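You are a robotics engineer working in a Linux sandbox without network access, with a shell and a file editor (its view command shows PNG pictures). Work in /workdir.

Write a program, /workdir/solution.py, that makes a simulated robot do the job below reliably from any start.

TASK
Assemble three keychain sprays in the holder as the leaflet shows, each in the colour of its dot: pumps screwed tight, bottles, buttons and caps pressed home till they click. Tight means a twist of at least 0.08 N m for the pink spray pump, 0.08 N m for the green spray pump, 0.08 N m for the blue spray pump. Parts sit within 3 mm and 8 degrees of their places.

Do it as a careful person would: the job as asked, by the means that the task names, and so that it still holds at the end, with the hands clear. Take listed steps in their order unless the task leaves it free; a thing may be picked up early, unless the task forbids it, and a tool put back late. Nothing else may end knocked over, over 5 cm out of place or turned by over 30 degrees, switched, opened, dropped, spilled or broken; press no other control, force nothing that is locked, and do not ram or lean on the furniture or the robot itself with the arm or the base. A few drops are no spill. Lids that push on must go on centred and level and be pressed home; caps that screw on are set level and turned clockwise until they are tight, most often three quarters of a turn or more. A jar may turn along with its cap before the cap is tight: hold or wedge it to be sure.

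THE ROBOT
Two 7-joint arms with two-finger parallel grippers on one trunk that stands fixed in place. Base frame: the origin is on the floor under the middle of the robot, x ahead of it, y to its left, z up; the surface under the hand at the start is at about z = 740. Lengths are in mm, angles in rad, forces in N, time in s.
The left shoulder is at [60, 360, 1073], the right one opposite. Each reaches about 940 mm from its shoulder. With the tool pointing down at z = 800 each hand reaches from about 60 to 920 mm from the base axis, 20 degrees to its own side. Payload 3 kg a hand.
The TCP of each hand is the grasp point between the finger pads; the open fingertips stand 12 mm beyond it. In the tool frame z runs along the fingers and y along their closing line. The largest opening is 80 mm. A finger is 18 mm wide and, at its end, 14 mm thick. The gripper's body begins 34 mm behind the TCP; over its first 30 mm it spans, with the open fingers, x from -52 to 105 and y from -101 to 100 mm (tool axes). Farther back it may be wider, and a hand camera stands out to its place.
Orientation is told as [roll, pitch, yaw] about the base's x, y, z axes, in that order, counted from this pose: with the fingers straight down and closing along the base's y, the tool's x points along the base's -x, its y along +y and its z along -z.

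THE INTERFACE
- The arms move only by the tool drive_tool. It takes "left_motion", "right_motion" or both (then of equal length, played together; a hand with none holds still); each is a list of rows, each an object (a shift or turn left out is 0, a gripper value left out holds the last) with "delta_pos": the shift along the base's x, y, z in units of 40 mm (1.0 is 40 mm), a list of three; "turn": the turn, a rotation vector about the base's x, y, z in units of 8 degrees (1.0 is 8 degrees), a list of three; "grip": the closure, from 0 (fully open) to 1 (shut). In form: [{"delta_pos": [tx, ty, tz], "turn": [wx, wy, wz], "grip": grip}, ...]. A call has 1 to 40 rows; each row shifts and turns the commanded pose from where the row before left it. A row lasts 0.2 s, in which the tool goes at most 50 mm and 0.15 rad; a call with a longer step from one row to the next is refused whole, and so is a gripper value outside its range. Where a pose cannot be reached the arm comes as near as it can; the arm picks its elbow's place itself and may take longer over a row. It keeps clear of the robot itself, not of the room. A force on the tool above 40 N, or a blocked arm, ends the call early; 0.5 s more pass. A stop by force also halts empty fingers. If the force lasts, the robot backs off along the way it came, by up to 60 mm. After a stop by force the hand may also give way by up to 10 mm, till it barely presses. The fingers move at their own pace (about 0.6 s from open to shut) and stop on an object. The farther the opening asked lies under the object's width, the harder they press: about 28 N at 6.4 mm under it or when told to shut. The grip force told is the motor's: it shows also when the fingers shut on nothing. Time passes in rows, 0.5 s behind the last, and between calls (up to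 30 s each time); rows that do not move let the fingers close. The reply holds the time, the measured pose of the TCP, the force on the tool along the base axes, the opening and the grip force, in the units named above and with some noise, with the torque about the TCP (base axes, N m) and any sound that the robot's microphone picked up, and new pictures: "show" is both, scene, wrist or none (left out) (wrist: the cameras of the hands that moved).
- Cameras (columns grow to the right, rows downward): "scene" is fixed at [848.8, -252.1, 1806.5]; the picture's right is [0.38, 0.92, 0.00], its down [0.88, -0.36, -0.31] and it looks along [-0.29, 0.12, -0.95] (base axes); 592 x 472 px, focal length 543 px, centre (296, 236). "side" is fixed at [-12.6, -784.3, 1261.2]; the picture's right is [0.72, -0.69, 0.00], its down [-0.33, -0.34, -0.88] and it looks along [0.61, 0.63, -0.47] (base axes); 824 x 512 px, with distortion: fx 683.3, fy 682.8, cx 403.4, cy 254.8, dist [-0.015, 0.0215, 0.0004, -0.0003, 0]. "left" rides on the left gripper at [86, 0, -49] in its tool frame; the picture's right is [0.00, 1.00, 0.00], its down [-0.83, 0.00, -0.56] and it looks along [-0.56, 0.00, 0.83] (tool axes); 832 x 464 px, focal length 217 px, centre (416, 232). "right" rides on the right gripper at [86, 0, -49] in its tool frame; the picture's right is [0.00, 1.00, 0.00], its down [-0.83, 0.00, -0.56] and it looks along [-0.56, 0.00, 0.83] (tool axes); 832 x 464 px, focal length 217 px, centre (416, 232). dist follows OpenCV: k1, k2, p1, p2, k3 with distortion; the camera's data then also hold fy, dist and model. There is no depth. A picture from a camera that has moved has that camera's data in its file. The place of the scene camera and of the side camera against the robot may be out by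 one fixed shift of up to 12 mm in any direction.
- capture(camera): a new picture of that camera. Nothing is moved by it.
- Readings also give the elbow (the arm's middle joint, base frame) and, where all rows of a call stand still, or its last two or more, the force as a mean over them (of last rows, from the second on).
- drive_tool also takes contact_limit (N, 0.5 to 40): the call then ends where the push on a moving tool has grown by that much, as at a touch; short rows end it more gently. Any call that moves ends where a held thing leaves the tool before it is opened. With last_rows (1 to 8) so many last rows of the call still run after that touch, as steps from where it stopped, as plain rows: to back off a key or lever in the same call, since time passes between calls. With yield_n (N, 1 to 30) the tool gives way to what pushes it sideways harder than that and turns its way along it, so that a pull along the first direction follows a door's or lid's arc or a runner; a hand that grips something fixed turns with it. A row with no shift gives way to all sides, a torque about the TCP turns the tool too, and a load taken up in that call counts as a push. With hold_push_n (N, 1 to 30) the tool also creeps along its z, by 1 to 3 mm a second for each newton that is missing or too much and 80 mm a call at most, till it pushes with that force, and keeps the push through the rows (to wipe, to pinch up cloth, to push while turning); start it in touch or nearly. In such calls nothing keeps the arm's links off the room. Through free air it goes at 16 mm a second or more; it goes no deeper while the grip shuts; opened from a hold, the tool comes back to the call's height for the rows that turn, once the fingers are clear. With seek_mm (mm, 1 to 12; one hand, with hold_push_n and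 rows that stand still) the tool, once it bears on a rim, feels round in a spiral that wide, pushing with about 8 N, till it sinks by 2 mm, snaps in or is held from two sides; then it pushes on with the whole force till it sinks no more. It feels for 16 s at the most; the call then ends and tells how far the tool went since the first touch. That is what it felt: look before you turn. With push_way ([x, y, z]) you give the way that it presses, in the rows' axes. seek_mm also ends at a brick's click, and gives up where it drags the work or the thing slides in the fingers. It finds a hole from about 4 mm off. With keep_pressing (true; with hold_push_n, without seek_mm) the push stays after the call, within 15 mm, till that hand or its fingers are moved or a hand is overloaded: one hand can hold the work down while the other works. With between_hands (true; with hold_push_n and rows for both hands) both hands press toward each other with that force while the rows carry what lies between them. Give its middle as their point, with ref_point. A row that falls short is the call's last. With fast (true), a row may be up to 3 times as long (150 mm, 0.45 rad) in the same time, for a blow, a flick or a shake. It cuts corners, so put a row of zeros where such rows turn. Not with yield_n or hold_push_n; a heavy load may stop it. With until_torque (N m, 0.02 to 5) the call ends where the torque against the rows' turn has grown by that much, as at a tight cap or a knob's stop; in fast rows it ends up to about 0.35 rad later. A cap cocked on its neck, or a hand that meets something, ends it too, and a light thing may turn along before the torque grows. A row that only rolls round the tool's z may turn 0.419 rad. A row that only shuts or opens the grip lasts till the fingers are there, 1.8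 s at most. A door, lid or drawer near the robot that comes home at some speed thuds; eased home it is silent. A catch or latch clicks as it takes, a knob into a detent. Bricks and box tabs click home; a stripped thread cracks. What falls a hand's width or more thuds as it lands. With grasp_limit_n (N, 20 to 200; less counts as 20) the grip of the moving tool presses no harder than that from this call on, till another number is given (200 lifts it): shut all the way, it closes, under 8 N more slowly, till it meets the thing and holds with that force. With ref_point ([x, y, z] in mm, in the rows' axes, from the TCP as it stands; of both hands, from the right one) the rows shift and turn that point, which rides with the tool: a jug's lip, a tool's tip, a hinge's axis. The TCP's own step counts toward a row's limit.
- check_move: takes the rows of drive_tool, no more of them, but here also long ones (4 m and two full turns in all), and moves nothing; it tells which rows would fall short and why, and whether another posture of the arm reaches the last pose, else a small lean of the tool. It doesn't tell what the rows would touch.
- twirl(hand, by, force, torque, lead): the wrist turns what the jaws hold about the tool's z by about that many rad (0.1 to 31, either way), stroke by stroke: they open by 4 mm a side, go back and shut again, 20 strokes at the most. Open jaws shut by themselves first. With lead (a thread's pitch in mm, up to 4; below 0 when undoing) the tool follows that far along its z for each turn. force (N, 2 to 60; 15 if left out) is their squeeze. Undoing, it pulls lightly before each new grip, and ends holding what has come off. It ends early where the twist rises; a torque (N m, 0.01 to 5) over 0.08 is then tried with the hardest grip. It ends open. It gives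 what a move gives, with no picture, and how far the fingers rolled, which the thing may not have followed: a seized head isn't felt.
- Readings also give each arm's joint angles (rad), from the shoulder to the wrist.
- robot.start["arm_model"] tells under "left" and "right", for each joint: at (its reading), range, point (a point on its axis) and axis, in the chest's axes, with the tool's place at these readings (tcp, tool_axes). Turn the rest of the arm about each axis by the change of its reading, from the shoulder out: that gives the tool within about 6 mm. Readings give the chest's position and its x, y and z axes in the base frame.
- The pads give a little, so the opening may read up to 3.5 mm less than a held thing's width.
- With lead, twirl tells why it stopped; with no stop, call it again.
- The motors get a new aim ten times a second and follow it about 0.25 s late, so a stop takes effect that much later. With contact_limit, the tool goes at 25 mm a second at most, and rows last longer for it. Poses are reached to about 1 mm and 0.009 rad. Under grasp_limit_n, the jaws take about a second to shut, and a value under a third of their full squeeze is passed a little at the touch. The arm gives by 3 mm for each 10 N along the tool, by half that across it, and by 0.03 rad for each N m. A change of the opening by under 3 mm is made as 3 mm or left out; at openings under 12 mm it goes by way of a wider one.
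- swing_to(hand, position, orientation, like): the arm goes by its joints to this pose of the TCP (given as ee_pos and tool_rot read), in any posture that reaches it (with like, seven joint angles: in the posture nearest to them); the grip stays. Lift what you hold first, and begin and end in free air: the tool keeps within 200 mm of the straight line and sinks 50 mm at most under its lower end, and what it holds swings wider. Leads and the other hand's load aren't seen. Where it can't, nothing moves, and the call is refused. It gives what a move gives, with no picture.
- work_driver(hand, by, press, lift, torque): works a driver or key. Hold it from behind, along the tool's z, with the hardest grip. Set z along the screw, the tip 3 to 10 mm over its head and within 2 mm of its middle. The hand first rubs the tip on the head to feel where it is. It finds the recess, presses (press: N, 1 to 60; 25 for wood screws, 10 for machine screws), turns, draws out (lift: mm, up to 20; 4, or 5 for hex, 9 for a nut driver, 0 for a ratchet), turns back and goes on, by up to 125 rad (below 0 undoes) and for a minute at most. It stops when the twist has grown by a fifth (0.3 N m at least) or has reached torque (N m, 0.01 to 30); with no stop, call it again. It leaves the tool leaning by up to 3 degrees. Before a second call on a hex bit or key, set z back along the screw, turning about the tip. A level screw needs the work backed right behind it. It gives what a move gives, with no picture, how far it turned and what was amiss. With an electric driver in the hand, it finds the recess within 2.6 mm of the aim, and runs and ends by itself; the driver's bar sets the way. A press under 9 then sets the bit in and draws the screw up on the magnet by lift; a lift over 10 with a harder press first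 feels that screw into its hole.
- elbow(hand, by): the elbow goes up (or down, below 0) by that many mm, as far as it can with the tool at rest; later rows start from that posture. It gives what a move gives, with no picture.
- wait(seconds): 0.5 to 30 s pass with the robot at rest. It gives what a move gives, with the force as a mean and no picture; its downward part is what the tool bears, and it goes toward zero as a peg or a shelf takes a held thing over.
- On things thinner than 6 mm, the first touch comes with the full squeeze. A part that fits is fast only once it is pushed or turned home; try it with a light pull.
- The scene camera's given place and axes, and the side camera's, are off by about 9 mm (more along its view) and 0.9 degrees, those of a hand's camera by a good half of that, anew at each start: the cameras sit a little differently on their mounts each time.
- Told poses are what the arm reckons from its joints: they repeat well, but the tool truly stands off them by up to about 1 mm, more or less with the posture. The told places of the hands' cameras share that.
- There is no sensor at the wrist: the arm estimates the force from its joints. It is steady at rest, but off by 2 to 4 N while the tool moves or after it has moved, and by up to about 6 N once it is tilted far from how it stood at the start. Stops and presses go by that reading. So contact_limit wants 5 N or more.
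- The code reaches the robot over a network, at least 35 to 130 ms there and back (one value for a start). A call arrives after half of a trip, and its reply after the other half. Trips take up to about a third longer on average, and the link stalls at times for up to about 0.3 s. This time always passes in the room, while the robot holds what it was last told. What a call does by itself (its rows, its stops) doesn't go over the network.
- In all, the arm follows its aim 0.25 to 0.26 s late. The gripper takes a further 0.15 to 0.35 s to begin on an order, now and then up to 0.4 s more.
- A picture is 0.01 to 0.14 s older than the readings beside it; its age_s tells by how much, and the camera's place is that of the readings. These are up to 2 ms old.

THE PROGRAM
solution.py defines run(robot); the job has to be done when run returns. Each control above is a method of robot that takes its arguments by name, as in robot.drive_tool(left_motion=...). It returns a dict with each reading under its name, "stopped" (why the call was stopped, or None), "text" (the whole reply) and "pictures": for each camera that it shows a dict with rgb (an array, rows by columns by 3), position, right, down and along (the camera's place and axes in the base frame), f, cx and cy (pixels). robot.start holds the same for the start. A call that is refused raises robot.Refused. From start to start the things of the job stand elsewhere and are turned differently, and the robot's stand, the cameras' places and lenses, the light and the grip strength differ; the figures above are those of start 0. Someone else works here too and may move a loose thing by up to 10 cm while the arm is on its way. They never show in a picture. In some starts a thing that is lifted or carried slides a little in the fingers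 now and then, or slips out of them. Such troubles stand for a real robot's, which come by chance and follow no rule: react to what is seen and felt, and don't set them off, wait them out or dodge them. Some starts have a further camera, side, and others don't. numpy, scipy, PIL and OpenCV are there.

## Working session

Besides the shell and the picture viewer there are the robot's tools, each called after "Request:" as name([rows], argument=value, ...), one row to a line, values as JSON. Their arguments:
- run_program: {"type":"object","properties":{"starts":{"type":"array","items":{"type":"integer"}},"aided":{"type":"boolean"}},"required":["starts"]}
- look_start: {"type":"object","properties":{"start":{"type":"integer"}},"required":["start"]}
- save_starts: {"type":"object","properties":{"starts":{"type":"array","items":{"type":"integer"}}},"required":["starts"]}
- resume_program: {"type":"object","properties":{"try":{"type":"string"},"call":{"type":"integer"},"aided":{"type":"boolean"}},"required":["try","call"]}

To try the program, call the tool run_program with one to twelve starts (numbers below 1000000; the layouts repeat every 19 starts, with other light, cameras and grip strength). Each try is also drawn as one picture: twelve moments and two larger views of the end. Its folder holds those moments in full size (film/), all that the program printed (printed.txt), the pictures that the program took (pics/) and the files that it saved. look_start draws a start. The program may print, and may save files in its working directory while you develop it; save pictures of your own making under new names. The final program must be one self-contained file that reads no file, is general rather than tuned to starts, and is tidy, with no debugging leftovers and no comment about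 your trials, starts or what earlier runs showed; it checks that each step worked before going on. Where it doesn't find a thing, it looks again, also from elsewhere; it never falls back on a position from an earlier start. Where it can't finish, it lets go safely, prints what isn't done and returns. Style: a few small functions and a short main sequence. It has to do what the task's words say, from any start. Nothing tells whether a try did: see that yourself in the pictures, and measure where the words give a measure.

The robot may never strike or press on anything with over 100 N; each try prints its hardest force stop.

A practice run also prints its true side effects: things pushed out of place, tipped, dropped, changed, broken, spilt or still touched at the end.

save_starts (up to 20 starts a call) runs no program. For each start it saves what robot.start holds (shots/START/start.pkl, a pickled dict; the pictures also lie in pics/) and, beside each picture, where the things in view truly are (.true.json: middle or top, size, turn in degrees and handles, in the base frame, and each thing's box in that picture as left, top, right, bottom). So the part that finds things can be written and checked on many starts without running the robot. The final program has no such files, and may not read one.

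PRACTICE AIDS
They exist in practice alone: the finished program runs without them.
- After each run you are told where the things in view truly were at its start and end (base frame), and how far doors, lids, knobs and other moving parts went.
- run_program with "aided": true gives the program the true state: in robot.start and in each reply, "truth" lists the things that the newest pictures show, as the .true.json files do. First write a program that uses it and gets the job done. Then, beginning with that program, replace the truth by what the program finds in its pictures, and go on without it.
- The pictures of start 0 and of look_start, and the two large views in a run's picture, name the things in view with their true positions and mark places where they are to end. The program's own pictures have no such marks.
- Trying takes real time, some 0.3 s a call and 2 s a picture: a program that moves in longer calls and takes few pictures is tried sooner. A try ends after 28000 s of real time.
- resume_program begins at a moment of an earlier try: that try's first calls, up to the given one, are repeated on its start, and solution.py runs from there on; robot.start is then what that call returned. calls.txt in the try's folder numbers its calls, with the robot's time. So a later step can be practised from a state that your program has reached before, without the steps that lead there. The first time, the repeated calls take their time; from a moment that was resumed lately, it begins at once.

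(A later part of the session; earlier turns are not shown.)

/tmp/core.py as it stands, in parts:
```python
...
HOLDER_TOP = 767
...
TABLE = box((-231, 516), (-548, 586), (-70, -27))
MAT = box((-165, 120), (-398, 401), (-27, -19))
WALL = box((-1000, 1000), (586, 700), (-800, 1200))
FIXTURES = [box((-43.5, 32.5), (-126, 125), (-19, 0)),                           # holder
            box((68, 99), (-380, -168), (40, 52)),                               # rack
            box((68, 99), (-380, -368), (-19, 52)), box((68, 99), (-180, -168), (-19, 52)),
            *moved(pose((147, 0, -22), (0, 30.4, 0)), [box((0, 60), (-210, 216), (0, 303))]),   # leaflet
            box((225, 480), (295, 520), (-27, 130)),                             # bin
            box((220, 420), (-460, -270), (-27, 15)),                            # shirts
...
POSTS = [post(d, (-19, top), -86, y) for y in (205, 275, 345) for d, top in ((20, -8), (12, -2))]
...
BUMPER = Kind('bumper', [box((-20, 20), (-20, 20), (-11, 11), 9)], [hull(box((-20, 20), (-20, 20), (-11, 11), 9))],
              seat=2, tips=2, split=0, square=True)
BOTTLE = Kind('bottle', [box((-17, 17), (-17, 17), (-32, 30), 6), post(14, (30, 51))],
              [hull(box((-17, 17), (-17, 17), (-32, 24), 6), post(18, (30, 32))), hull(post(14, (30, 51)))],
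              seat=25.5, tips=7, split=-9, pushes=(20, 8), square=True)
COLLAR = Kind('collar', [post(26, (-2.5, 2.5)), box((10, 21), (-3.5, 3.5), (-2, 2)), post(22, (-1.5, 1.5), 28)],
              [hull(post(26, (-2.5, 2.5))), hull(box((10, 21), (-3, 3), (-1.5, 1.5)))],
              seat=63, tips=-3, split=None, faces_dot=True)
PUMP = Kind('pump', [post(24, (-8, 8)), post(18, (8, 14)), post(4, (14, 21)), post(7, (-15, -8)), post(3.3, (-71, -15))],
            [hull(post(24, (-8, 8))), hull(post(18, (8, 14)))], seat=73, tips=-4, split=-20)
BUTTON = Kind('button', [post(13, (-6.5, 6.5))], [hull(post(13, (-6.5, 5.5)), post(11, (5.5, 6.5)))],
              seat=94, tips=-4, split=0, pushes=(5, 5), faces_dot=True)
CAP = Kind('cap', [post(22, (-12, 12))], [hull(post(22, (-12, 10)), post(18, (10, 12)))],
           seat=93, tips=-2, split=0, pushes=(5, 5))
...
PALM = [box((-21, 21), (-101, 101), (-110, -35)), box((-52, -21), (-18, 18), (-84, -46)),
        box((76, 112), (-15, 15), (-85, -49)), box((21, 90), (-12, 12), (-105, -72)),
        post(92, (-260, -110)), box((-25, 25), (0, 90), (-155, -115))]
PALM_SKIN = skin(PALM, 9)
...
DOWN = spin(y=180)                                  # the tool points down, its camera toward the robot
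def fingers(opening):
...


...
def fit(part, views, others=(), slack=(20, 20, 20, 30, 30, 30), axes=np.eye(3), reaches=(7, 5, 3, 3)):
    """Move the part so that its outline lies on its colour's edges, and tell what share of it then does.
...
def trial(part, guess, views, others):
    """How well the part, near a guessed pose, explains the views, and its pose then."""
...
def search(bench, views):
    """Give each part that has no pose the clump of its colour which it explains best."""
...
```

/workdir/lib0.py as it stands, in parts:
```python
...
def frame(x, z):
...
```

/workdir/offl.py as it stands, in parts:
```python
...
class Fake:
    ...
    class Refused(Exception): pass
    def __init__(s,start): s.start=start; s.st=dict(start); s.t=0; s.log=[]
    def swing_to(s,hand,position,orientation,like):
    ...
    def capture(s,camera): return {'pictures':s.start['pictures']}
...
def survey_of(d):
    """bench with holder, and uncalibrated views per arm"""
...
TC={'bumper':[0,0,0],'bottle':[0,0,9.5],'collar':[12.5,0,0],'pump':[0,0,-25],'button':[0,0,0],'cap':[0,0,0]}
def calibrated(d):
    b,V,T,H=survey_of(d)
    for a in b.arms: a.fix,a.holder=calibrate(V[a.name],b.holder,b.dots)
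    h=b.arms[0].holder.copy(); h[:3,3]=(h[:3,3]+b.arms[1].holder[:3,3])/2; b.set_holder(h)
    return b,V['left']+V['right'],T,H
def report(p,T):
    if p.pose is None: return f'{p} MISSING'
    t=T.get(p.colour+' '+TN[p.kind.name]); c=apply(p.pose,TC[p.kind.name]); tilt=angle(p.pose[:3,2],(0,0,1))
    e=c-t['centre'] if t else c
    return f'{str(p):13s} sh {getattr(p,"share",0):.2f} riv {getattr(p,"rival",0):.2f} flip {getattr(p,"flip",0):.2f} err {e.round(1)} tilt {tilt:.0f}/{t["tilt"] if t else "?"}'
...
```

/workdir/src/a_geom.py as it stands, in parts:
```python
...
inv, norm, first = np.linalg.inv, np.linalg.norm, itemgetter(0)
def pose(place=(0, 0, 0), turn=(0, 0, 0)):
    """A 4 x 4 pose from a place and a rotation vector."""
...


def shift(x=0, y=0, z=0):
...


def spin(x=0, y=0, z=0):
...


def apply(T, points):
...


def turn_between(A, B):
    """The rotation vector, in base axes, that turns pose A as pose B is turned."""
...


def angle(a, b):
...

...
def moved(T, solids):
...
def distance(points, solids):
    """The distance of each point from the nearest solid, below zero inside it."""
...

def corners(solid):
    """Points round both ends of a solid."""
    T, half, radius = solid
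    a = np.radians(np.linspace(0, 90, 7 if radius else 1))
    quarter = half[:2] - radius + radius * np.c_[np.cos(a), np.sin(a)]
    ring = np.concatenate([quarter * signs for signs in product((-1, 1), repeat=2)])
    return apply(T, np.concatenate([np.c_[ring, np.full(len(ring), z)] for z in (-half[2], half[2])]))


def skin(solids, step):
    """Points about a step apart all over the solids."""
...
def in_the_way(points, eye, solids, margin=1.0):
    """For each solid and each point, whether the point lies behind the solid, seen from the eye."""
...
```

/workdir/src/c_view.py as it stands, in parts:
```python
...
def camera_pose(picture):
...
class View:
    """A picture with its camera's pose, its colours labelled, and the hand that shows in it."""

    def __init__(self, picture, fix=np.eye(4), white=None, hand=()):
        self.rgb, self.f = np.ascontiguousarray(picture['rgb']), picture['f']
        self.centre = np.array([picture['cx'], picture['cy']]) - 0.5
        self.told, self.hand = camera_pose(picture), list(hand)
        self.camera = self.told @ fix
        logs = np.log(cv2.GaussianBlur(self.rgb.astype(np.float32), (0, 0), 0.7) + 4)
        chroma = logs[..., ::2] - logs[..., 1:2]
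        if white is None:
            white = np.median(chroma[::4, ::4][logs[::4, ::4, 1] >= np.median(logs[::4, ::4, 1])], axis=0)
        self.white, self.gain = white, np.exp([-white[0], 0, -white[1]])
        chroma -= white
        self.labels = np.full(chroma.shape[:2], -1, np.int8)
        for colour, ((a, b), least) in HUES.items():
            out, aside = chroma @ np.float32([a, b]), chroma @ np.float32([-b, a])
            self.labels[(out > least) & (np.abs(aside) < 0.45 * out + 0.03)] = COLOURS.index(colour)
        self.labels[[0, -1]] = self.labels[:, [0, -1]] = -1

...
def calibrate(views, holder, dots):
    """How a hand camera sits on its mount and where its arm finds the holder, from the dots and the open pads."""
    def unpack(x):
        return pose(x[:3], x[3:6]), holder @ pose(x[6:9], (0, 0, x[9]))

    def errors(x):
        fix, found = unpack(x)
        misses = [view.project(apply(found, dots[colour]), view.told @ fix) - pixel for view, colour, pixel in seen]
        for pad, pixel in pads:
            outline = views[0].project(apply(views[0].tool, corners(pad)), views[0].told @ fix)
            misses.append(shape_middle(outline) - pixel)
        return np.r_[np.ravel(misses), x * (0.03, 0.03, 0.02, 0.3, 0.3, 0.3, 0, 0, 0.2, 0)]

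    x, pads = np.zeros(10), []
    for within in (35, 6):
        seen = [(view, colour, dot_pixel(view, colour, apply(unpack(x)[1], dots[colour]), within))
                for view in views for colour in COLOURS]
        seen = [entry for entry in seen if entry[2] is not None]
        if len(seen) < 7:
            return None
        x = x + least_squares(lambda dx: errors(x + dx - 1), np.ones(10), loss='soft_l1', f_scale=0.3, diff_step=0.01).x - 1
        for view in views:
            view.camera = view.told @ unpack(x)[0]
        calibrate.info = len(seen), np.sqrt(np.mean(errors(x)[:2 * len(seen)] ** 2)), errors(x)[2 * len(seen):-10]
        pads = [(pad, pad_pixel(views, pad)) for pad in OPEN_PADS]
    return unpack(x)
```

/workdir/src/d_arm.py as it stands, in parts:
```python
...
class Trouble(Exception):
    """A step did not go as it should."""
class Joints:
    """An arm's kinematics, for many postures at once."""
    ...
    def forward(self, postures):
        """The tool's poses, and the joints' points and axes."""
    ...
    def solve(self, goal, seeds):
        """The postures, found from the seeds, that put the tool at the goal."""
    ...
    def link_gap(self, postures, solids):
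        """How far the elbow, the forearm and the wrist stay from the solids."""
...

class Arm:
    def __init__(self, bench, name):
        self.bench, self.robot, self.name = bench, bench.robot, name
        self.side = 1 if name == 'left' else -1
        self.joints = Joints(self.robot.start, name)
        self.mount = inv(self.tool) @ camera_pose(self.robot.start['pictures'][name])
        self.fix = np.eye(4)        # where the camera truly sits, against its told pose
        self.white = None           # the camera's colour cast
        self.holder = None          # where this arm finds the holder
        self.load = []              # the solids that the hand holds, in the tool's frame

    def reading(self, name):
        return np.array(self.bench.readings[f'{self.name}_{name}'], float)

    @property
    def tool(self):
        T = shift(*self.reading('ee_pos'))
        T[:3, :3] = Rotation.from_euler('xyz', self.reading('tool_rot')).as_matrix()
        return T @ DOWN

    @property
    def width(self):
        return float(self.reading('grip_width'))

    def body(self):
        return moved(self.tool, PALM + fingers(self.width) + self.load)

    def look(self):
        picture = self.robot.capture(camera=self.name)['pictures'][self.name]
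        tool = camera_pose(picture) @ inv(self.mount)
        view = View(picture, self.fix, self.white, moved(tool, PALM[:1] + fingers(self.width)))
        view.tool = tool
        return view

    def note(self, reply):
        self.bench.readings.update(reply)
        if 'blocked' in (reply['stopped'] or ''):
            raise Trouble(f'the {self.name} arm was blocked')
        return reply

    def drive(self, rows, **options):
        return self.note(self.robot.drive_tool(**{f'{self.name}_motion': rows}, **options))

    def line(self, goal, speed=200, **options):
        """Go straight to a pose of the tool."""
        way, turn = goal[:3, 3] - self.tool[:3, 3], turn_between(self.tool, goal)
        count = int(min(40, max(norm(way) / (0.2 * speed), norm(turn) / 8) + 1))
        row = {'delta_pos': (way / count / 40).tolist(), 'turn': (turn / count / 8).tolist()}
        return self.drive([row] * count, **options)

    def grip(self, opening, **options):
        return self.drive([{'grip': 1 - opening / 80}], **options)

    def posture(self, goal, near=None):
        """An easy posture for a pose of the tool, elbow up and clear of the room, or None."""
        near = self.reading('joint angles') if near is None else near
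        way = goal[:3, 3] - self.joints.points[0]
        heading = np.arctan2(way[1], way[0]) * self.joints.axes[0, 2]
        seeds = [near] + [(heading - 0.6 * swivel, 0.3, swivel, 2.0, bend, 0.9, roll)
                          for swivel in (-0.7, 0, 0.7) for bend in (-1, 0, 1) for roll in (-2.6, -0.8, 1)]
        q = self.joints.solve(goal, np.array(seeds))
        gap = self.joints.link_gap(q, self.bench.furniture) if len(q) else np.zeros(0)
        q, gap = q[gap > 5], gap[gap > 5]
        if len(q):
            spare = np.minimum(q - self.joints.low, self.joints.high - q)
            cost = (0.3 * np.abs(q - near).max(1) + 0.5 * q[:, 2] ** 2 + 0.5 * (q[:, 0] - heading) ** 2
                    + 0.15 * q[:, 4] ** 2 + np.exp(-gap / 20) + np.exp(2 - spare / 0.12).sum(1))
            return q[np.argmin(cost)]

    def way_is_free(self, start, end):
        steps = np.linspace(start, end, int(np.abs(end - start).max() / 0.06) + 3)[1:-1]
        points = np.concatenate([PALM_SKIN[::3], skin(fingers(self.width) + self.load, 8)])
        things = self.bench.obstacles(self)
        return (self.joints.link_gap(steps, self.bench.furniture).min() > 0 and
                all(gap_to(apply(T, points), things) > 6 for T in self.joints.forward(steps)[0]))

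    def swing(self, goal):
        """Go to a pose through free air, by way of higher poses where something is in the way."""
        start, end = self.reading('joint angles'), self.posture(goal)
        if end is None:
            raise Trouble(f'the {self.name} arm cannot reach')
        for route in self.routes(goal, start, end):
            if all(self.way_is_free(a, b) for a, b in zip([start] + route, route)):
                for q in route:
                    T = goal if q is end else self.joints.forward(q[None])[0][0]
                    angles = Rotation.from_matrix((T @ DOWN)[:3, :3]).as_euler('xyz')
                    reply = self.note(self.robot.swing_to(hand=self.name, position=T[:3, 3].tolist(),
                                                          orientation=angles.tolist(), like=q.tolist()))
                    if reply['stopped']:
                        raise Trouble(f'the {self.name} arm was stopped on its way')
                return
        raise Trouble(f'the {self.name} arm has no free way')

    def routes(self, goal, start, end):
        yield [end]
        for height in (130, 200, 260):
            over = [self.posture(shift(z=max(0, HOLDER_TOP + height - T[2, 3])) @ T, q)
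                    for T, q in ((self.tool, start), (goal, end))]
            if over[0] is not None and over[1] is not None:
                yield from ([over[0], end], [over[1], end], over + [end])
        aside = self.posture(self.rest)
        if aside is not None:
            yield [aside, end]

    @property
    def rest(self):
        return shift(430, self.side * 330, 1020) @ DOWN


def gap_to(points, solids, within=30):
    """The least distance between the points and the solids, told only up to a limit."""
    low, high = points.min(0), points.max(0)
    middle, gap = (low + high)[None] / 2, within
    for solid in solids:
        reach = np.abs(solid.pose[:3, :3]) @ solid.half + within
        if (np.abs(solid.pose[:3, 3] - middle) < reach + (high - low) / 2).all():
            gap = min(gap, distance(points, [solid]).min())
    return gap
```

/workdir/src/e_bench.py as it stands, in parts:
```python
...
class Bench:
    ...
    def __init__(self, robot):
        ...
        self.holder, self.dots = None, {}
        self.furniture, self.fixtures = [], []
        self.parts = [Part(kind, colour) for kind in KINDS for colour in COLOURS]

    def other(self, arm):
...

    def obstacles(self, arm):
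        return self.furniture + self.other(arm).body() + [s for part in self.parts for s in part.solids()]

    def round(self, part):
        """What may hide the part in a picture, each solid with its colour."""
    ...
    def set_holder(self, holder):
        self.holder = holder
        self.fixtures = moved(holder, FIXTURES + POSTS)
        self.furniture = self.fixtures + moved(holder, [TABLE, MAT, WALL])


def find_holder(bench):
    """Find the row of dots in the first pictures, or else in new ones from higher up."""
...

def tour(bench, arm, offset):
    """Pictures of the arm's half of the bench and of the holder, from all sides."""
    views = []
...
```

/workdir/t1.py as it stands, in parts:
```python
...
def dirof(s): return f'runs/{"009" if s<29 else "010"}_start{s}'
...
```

View /workdir/v/a.png

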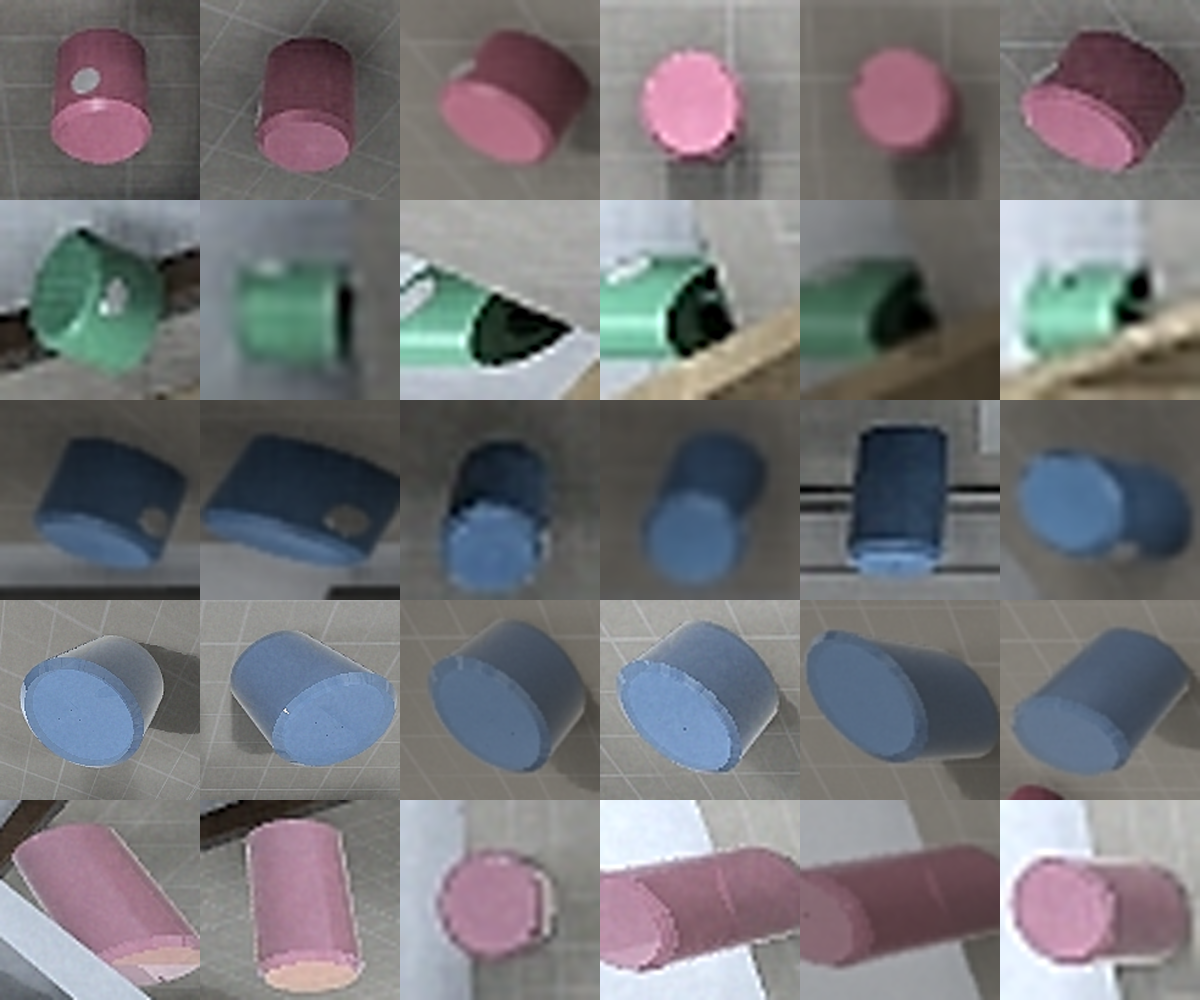

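```bash
cd /workdir && python - <<'E'
s=open('src/c_view.py').read()
s=s.replace('''    def __init__(self, picture, fix=np.eye(4), white=None, hand=()):
        self.rgb, self.f = np.ascontiguousarray(picture['rgb']), picture['f']
        self.centre = np.array([picture['cx'], picture['cy']]) - 0.5
        self.told, self.hand = camera_pose(picture), list(hand)
        self.camera = self.told @ fix
''','''    def __init__(self, picture, white=None):
        self.rgb, self.f = np.ascontiguousarray(picture['rgb']), picture['f']
        self.centre = np.array([picture['cx'], picture['cy']]) - 0.5
        self.camera = self.told = camera_pose(picture)
        self.tool, self.hand = None, []
''')
s=s.replace("        calibrate.info = len(seen), np.sqrt(np.mean(errors(x)[:2 * len(seen)] ** 2)), errors(x)[2 * len(seen):-10]\n","")
open('src/c_view.py','w').write(s)

s=open('src/d_arm.py').read()
i=s.index("class Arm:"); j=s.index("def gap_to")
s=s[:i]+'''class Arm:
    def __init__(self, bench, name):
        self.bench, self.robot, self.name = bench, bench.robot, name
        self.side = 1 if name == 'left' else -1
        self.rest = shift(430, self.side * 330, 1020) @ DOWN
        self.joints = Joints(self.robot.start, name)
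        self.bias = np.eye(4)       # from this arm's reckoning to the bench as both arms know it
        self.mount = inv(self.tool) @ camera_pose(self.robot.start['pictures'][name])
        self.fix = np.eye(4)        # where the camera truly sits, against its told pose
        self.white = None           # the camera's colour cast
        self.part = None            # the part in the hand,
        self.hold = None            # the tool's pose in that part's frame,
        self.held_width = 0         # and the opening with which it was taken

    def reading(self, name):
        return np.array(self.bench.readings[f'{self.name}_{name}'], float)

    @property
    def tool(self):
        T = shift(*self.reading('ee_pos'))
        T[:3, :3] = Rotation.from_euler('xyz', self.reading('tool_rot')).as_matrix()
        return self.bias @ T @ DOWN

    @property
    def width(self):
        return float(self.reading('grip_width'))

    def load(self):
        return moved(inv(self.hold), self.part.kind.solids) if self.part else []

    def body(self):
        return moved(self.tool, PALM + fingers(self.width) + self.load())

    def look(self):
        view = View(self.robot.capture(camera=self.name)['pictures'][self.name], self.white)
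        view.camera, view.tool = self.bias @ view.told @ self.fix, self.bias @ view.told @ inv(self.mount)
        view.hand = moved(view.tool, PALM[:1] + fingers(self.width))
        return view

    def call(self, control, **arguments):
        try:
            reply = getattr(self.robot, control)(**arguments)
        except self.robot.Refused as refusal:
            raise Trouble(f'the {self.name} arm refused: {refusal}')
        self.bench.readings.update(reply)
        self.bench.clicks += 'heard: snap' in reply['text']
        if 'blocked' in (reply['stopped'] or ''):
            raise Trouble(f'the {self.name} arm was blocked')
        if self.part and self.width < max(self.held_width - 4, self.held_width / 3):
            part, self.part = self.part, None
            raise Trouble(f'the {part} slipped out of the hand')
        return reply

    def drive(self, rows, **options):
        return self.call('drive_tool', **{f'{self.name}_motion': rows}, **options)

    def line(self, goal, speed=120, **options):
        """Go straight to a pose of the tool, and tell whether something stopped it."""
        way, turn = goal[:3, 3] - self.tool[:3, 3], turn_between(self.tool, goal)
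        count = int(min(40, max(norm(way) / (0.2 * speed), norm(turn) / 6) + 1))
        row = {'delta_pos': (way / count / 40).tolist(), 'turn': (turn / count / 8).tolist()}
        return bool(self.drive([row] * count, **options)['stopped'])

    def grip(self, opening):
        if abs(opening - self.width) > 2 or opening == 0:
            self.drive([{'grip': 1 - opening / 80}])

    def let_go(self, spare=12):
        self.part = None
        self.grip(min(self.width + spare, 80))

    def posture(self, goal, near=None):
        """An easy posture for a pose of the tool, elbow up and clear of the room, and its cost; or None."""
        near = self.reading('joint angles') if near is None else near
        way = goal[:3, 3] - self.joints.points[0]
        heading = np.arctan2(way[1], way[0]) * self.joints.axes[0, 2]
        seeds = [near] + [(heading - 0.6 * swivel, 0.3, swivel, 2.0, bend, 0.9, roll)
                          for swivel in (-0.7, 0, 0.7) for bend in (-1, 0, 1) for roll in (-2.6, -0.8, 1)]
        q = self.joints.solve(goal, np.array(seeds))
        gap = self.joints.link_gap(q, self.bench.furniture) if len(q) else np.zeros(0)
        q, gap = q[gap > 5], gap[gap > 5]
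        if len(q) == 0:
            return None, np.inf
        spare = np.minimum(q - self.joints.low, self.joints.high - q)
        cost = (0.3 * np.abs(q - near).max(1) + 0.5 * q[:, 2] ** 2 + 0.5 * (q[:, 0] - heading) ** 2
                + 0.15 * q[:, 4] ** 2 + np.exp(-gap / 20) + np.exp(2 - spare / 0.12).sum(1))
        return q[np.argmin(cost)], cost.min()

    def way_is_free(self, start, end):
        steps = np.linspace(start, end, int(np.abs(end - start).max() / 0.04) + 3)[1:-1]
        points = np.concatenate([PALM_SKIN[::3], skin(fingers(self.width) + self.load(), 8)])
        things = self.bench.obstacles(self)
        return (self.joints.link_gap(steps, self.bench.furniture).min() > 0 and
                all(gap_to(apply(T, points), things) > 6 for T in self.joints.forward(steps)[0]))

    def routes(self, goal, start, end):
        yield [end]
        for height in (110, 160, 220, 280):
            over = [self.posture(shift(z=max(0, HOLDER_TOP + height - T[2, 3])) @ T, q)[0]
                    for T, q in ((self.tool, start), (goal, end))]
            yield from ([over[0], end], [over[1], end], over + [end])
        aside = self.posture(self.rest)[0]
        yield from ([aside, end], [over[0], aside, over[1], end])

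    def swing(self, goal):
        """Go to a pose through free air, by way of higher poses where something is in the way."""
        start, end = self.reading('joint angles'), self.posture(goal)[0]
        if end is None:
            raise Trouble(f'the {self.name} arm cannot reach')
        for route in self.routes(goal, start, end):
            if all(q is not None for q in route) and all(map(self.way_is_free, [start] + route, route)):
                for q in route:
                    T = inv(self.bias) @ goal if q is end else self.joints.forward(q[None])[0][0]
                    angles = Rotation.from_matrix((T @ DOWN)[:3, :3]).as_euler('xyz')
                    if self.call('swing_to', hand=self.name, position=T[:3, 3].tolist(), orientation=angles.tolist(),
                                 like=q.tolist())['stopped']:
                        raise Trouble(f'the {self.name} arm was stopped on its way')
                return
        raise Trouble(f'the {self.name} arm has no free way')

    def park(self):
        if norm((self.tool - self.rest)[:3, 3]) > 10:
            self.swing(self.rest)


'''
open('src/d_arm.py','w').write(s)

s=open('src/a_geom.py').read()
s=s.replace('''def corners(solid):''','''def gap_to(points, solids, within=30):
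    """The least distance between the points and the solids, told only up to a limit."""
    low, high = points.min(0), points.max(0)
    near = [s for s in solids if (np.abs(s.pose[:3, 3] - (low + high) / 2) <
                                  np.abs(s.pose[:3, :3]) @ s.half + within + (high - low) / 2).all()]
    return min(distance(points, near).min(), within)


def corners(solid):''')
open('src/a_geom.py','w').write(s)

s=open('src/e_bench.py').read()
s=s.replace('''        self.furniture, self.fixtures = [], []
''','''        self.floor, self.fixtures, self.furniture = [], [], []
        self.clicks = 0
''')
s=s.replace('''    def obstacles(self, arm):
        return self.furniture + self.other(arm).body() + [s for part in self.parts for s in part.solids()]
''','''    def things(self, but=None):
        """What stands on or round the table."""
        return self.fixtures + [s for part in self.parts if part is not but for s in part.solids()]

    def obstacles(self, arm):
        return self.floor + self.things() + self.other(arm).body()

    def seat(self, part):
        return self.holder @ shift(0, self.dots[part.colour][1], part.kind.seat) @ spin(z=180)
''')
s=s.replace('''        self.fixtures = moved(holder, FIXTURES + POSTS)
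        self.furniture = self.fixtures + moved(holder, [TABLE, MAT, WALL])
''','''        self.floor, self.fixtures = moved(holder, [TABLE, MAT]), moved(holder, FIXTURES + POSTS + [WALL])
        self.furniture = self.floor + self.fixtures
''')
i=s.index("def tour")
s=s[:i]+'''def tour(bench, arm):
    """Pictures of the arm's half of the bench and of the holder, from all sides and each time from a little elsewhere."""
    views, (dx, dy, height) = [], ((0, 0, 180), (25, 40, 200), (-20, -30, 195))[bench.surveys % 3]
    bench.other(arm).park()
    arm.grip(80)
    for x, y, yaw in ((-170, 270, 0), (-150, 0, 0), (-40, -120, 65), (160, 250, 180), (100, 430, -85), (-70, 190, -65)):
        eye = shift(x + dx, arm.side * (y + dy), height)
        for more in (0, 25, -25, 50, -50):
            goal = bench.holder @ eye @ spin(z=arm.side * (yaw + more)) @ shift(x=86) @ DOWN
            if room([goal], 80, bench.obstacles(arm)) > 12 and arm.posture(goal)[0] is not None:
                arm.swing(goal)
                views.append(arm.look())
                break
    return views


def measure_holder(bench, tours):
    """Calibrate both hand cameras on the holder's dots, and make the arms agree on where it stands."""
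    found = [calibrate(views, bench.holder, bench.dots) for views in tours]
    if any(result is None for result in found):
        raise Trouble("the holder's dots were not seen well enough")
    (_, left), (_, right) = found
    bench.set_holder(pose((left + right)[:3, 3] / 2, turn_between(left, right) / 2) @ shift(*-left[:3, 3]) @ left)
    for arm, views, (fix, holder) in zip(bench.arms, tours, found):
        arm.fix, arm.bias = fix, shift(*(bench.holder - holder)[:3, 3])
        arm.white = np.median([view.white for view in views], axis=0)
        for view in views:
            view.camera = arm.bias @ view.camera


def survey(bench):
    """Look over the whole bench and find every part that is not fitted yet."""
    if bench.holder is None:
        find_holder(bench)
    tours = [tour(bench, arm) for arm in bench.arms]
    bench.surveys += 1
    if bench.arms[0].white is None:
        measure_holder(bench, tours)
    for part in bench.parts:
        part.pose = part.pose if part.fitted else None
    search(bench, tours[0] + tours[1])
'''
s=s.replace("        self.clicks = 0\n","        self.surveys = self.clicks = 0\n")
open('src/e_bench.py','w').write(s)
E
cat > src/f_grasp.py <<'E'


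# ------------------------------------------------------------------ choosing a grasp

# hold is the tool's pose in the part's frame. The use is to 'fit' the part, to 'pass' it to the other hand,
# or only to 'move' it to a place where it can be taken better.
Grasp = namedtuple('Grasp', 'cost use hold width opening')
Plan = namedtuple('Plan', 'cost arm grasp')
APPROACH = 45


def from_top(tips, roll):
    return spin(z=roll) @ shift(z=tips + 12) @ DOWN


def rolls(kind):
    return range(0, 360, 90 if kind.square else 15)


@cache
def grasps(kind):
    """All the ways to take a kind of part."""
    length, found = 2 * kind.solids[0].half[2], []
    for roll in rolls(kind):
        found.append((0, 'fit', from_top(kind.tips, roll), kind.width))
        if kind.split is not None:
            found.append((1.5, 'fit', from_top(kind.tips + 4, roll), kind.width))
        for lean, (depth, cost) in product(range(0, 360, 15), ((9, 0), (5, 0.3), (2.5, 1.2))):
            hold = spin(z=roll) @ spin(y=-lean) @ DOWN @ shift(z=depth - 12)
            if 75 <= lean <= 180 and kind.split is not None:
                reach = apply(hold, [(-9, 0, 12), (9, 0, 12)])[:, 2].max()
                found.append((2 + cost + abs(lean - 90) / 60, 'pass', shift(z=kind.split - reach) @ hold,
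                              3.3 if kind is PUMP else kind.width))
            found += [(7 + cost + abs(along), 'move', shift(z=along * length) @ hold, kind.width) for along in (0, -0.3, 0.3)]
            if kind in (BUMPER, BUTTON, CAP) and roll % 180 == 0:
                found += [(9 + cost, 'move', spin(x=90) @ hold @ shift(x=aside), length) for aside in (0, -6, 6)]
    return [Grasp(cost + tight, use, hold, width, max(width + spare, 13))
            for cost, use, hold, width in found for spare, tight in ((14, 0), (8, 1))]


@cache
def finger_skin(opening):
    return skin(fingers(opening), 4)


def room(tools, opening, solids, enough=0):
    """The least gap between the solids and the hand in these poses; the palm is given 2 mm more."""
    gap = np.inf
    for (points, more), T in product(((finger_skin(round(opening)), 0), (PALM_SKIN, 2)), tools):
        gap = min(gap, gap_to(apply(T, points), solids, 16) - more)
        if gap < enough:
            break
    return gap


def cost_of(arm, tool, opening, solids, back=APPROACH):
    """How awkward it is to bring the hand along its fingers to a pose; endless if it can't be done."""
    way = [tool @ shift(z=-d) for d in np.linspace(0, back, 4)]
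    if room(way[:1], opening, arm.bench.floor, 0.8) < 0.8 or (gap := room(way, opening, solids, 2)) < 2:
        return np.inf
    if room(way[-1:], opening, solids, 6) < 6:
        return np.inf
    return 3 * np.exp(-gap / 3) + 0.5 * max(arm.posture(T)[1] for T in (way[0], way[-1]))


def way_out(bench, part, where, hold, width):
    """The poses by which a part is taken into the open: straight back, or sideways from under something."""
    tool, solids, load = where @ hold, bench.things(part), skin(moved(inv(hold), part.kind.solids), 4)
    start = tool @ shift(z=-14)
    for far, heading in [(0, 0), *product((35, 70), range(0, 360, 45))]:
        aside = shift(*spin(z=heading)[:3, 0] * far) @ start
        way = [start + (aside - start) * share for share in (0.25, 0.5, 0.75) if far]
        way += [shift(z=up) @ aside for up in range(0, 76, 15)]
        if all(gap_to(apply(T, load), solids) > 1.5 for T in way) and room(way, width, solids, 1.5) > 1.5:
            return [start] + [aside] * (far > 0) + [shift(z=50) @ aside]


def best_seat(arm, part, hold):
    """The turn of the part on its seat that suits the hand best: its cost and the part's pose."""
    seats = [arm.bench.seat(part) @ spin(z=turn) for turn in ([0] if part.kind.faces_dot else (0, 90, 180, 270))]
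    solids = arm.bench.things(part)
    return min([(cost_of(arm, seat @ hold, part.kind.width + 12, solids, 70), seat) for seat in seats], key=first)


def meeting(giver, part, hold):
    """Where the hands pass a part over the mat, both leaning alike: the giver's pose and the taker's hold."""
    bench, kind = giver.bench, part.kind
    taker, solids = bench.other(giver), bench.floor + bench.things(part)
    lean = spin(x=taker.side * angle(hold[:3, 2], (0, 0, -1)) / 2) @ spin(z=taker.side * 90) @ DOWN
    take = min([from_top(max(kind.tips, kind.split + 1.5), roll) for roll in rolls(kind)],
               key=lambda take: (lean @ inv(hold) @ take)[0, 0])
    width = 3.3 if kind is PUMP else kind.width
    if room([take], kind.width + 12, moved(hold, PALM + fingers(width)), 0.5) < 0.5:
        return None
    for z, x, y in product((100, 130, 160, 200), (-80, -120, -30), (0, -80, 80)):
        give = shift(bench.holder[0, 3] + x, y, HOLDER_TOP + z) @ lean
        poses = give @ inv(hold) @ take, give @ inv(hold) @ take @ shift(z=-APPROACH), give, give @ shift(z=-APPROACH)
        if room(poses, kind.width + 12, solids, 12) > 12 and gap_to(skin(moved(give @ inv(hold), kind.solids), 6), solids) > 15:
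            if all(arm.posture(T)[1] < 6 for arm, T in zip((taker, taker, giver, giver), poses)):
                return give, take


def onward_cost(arm, part, grasp):
    """How awkward what follows a grasp is; endless if it can't be done."""
    if way_out(arm.bench, part, part.pose, grasp.hold, grasp.width) is None:
        return np.inf
    if grasp.use == 'fit':
        return 0.5 * best_seat(arm, part, grasp.hold)[0]
    if grasp.use == 'pass':
        place = meeting(arm, part, grasp.hold)
        return np.inf if place is None else 0.2 * best_seat(arm.bench.other(arm), part, place[1])[0]
    return 0


def plan_grasp(bench, part, uses=('fit', 'pass', 'move')):
    """The best arm and grasp for the part as it lies, or None."""
    options, solids = [], bench.things(part)
    for grasp in grasps(part.kind):
        steep = -part.pose[2, :3] @ grasp.hold[:3, 2]
        if steep > 0.62 and grasp.use in uses:
            options.append((grasp.cost + 6 * (1 - steep), grasp))
    best = Plan(np.inf, None, None)
    for arm, handicap in zip(bench.nearest_arms(part), (0, 1.5)):
        for cost, grasp in sorted(options, key=first):
            if cost + handicap + 0.6 > best.cost:
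                break
            cost += handicap + cost_of(arm, part.pose @ grasp.hold, grasp.opening, solids)
            if cost < best.cost and room([grasp.hold], grasp.opening, part.kind.solids) > 0.5:
                best = min(best, Plan(cost + onward_cost(arm, part, grasp), arm, grasp), key=first)
    return best if best.arm else None
E
cat > src/g_look.py <<'E'


# ------------------------------------------------------------------ looking closely

def resting(kind, T):
    """The pose, turned about the part's middle, in which it would lie still on a level surface."""
    heading = np.degrees(np.arctan2(T[2, 1], T[2, 0]))
    ways = [spin(z=round(heading / 90) * 90 if kind.square else heading)[:3, 0]] * (kind is not COLLAR)
    ways += [(0, 0, 1)] * (kind is not PUMP) + [(0, 0, -1)] * (kind not in (PUMP, BOTTLE))
    up = T[:3, :3] @ max(ways, key=T[2, :3].dot)
    axis = np.cross(up, (0, 0, 1))
    return pose(T[:3, 3], axis / (norm(axis) + 1e-9) * angle(up, (0, 0, 1))) @ shift(*-T[:3, 3]) @ T


def settle(bench, part, views):
    """Fit the part to the views as lying flat on the mat or the table, where it nearly does."""
    kind = part.kind
    if not kind.square and abs(part.pose[2, 2]) < 0.8:
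        part.pose = part.pose @ spin(z=np.degrees(np.arctan2(part.pose[2, 1], part.pose[2, 0])))
    level = resting(kind, part.pose)
    if norm(turn_between(part.pose, level)) < min(12, 4 + 50 / kind.solids[0].half[2]):
        bottom = apply(level, corners(kind.solids[0]))[:, 2].min()
        drop = min([bottom - s.pose[2, 3] - s.half[2] for s in bench.floor], key=abs)
        part.pose = shift(z=-drop * (abs(drop) < 3)) @ level
        fit(part, views, bench.round(part), slack=(9, 9, 0.01 if abs(drop) < 3 else 9, 0.01, 0.01, 9), reaches=(4, 3))


def viewpoints(arm, part, views):
    """Poses of the tool from which its camera has a close view of the part that is unlike those taken; best first."""
    middle, now = part.pose[:3, 3], arm.tool
    points, blockers = apply(part.pose, corners(part.kind.solids[0])[::3]), [s for _, s in arm.bench.round(part)]
    options = []
    for yaw, height, back in product(range(0, 360, 20), (40, 70, 100, 135), (0, 45, -45)):
        tool = shift(*middle) @ spin(z=yaw) @ shift(-back, 0, height + part.kind.width / 2) @ DOWN
        way = (tool @ arm.mount)[:3, 3] - middle
        alike = sum(np.exp(-(angle(way, view.eye - middle) / 50) ** 2) for view in views)
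        hidden = in_the_way(points, middle + way, blockers).any(0).mean()
        options.append((norm(way) / 50 + 3 * alike + 4 * hidden + norm(turn_between(now, tool)) / 300 + (back < 0), tool))
    return [tool for _, tool in sorted(options, key=first)]


def another_view(arm, part, views):
    solids = arm.bench.obstacles(arm)
    for tool in viewpoints(arm, part, views):
        if room([tool], 80, solids, 10) > 10 and arm.posture(tool)[1] < 6:
            arm.swing(tool)
            return arm.look()
    raise Trouble(f'there is no view of the {part}')


def inspect(arm, part):
    """Measure from close by how the part lies, and return the views."""
    bench, views = arm.bench, []
    bench.other(arm).park()
    arm.grip(80)
    for _ in range(2):
        views.append(another_view(arm, part, views))
    middle, others = part.pose[:3, 3], bench.round(part)
    starts = [part.pose]
    if part.kind in (BUTTON, CAP):
        starts += [shift(*middle)] + [pose(middle, (0, 0, yaw)) @ spin(y=90) for yaw in range(0, 180, 30)]
    share, part.pose = max([trial(part, T, views, others) for T in starts], key=first)
    if share < 0.3:
        raise Trouble(f'the {part} is not where it was')
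    settle(bench, part, views)
    return views
E
python - <<'E'
s=open('/workdir/src/e_bench.py').read()
s=s.replace('''    def things(self''','''    def nearest_arms(self, part):
        return sorted(self.arms, key=lambda arm: -arm.side * part.pose[1, 3])

    def things(self''')
open('/workdir/src/e_bench.py','w').write(s)
s=open('/workdir/offl.py').read()
i=s.index("def calibrated"); j=s.index("def report")
s=s[:i]+'''def calibrated(d):
    b,V,T,H=survey_of(d)
    measure_holder(b,[V['left'],V['right']])
    return b,V['left']+V['right'],T,H
'''+s[j:]
s=s.replace("s.st=dict(start); s.t=0","s.st={**start,'text':''}; s.t=0")
open('/workdir/offl.py','w').write(s)
E
cat > t5.py <<'E'
from offl import *
from t1 import dirof
from multiprocessing import Pool
def one(s):
    b,V,T,H=calibrated(dirof(s)); F=dict(pickle.load(open(f'/tmp/found{s}.pkl','rb')))
    for p in b.parts: p.pose=F[str(p)]
    for p in b.parts:
        if p.kind in (BUMPER,BUTTON,CAP) and p.pose[2,2]<-.5: p.pose=p.pose@spin(x=180)
        settle(b,p,V)
    for a in b.arms: a.park()
    out=[]; t00=time.process_time()
    for p in b.parts:
        t0=time.process_time(); pl=plan_grasp(b,p); dt=time.process_time()-t0
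        h=apply(inv(b.holder),p.pose[:3,3]).round()
        if pl is None: out.append(f'   {p} NONE at {h} tilt {angle(p.pose[:3,2],(0,0,1)):.0f} {dt:.1f}s')
        else:
            g=pl.grasp; tool=p.pose@g.hold; usual='pass' if p.kind in(BOTTLE,PUMP) else 'fit'
            if g.use!=usual or pl.cost>(4.3 if usual=='pass' else 2.5) or dt>4:
                out.append(f'   {p} {pl.arm.name} {g.use} cost {pl.cost:.1f}/{g.cost:.1f} tooltilt {angle(tool[:3,2],(0,0,-1)):.0f} at {h} tilt {angle(p.pose[:3,2],(0,0,1)):.0f} out {len(way_out(b,p,p.pose,g.hold,g.width))} {dt:.1f}s')
        p.pose=b.seat(p); p.fitted=True
    return '\n'.join([f'--- layout {s%19} cpu {time.process_time()-t00:.0f}']+out)
if __name__=='__main__':
    S=[int(a) for a in sys.argv[1:]] or range(19,38)
    with Pool(2) as P:
        for o in P.imap(one,S): print(o,flush=True)
E
export OMP_NUM_THREADS=1 OPENBLAS_NUM_THREADS=1; timeout 500 python t5.py 19 20
```

```text
--- layout 0 cpu 19
   green pump NONE at [105.  60.  -7.] tilt 90 3.2s
   blue pump NONE at [ 118. -284.   -7.] tilt 90 2.0s
   green button NONE at [  75. -407.  -21.] tilt 90 1.0s
   blue button NONE at [ 103. -140.  -13.] tilt 0 5.7s
--- layout 1 cpu 21
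   pink bumper left move cost 7.2/7.0 tooltilt 2 at [108. 293.  -8.] tilt 14 out 2 0.2s
   pink bottle left move cost 8.4/7.6 tooltilt 15 at [  3. 377.  -2.] tilt 90 out 2 0.3s
   blue bottle left move cost 7.7/7.3 tooltilt 8 at [-58. 388.  -3.] tilt 90 out 2 0.2s
   green pump right move cost 8.8/7.0 tooltilt 0 at [69. 34. -7.] tilt 90 out 2 1.9s
   pink button right move cost 9.5/7.6 tooltilt 15 at [  61. -102.  -13.] tilt 0 out 2 3.2s
   blue button right move cost 9.7/7.6 tooltilt 30 at [  60. -234.  -13.] tilt 0 out 2 1.5s
   pink cap right move cost 7.7/7.0 tooltilt 15 at [  15. -213.   -7.] tilt 0 out 2 1.0s
   blue cap right move cost 10.5/8.6 tooltilt 15 at [   9. -153.   -7.] tilt 0 out 2 5.1s
```

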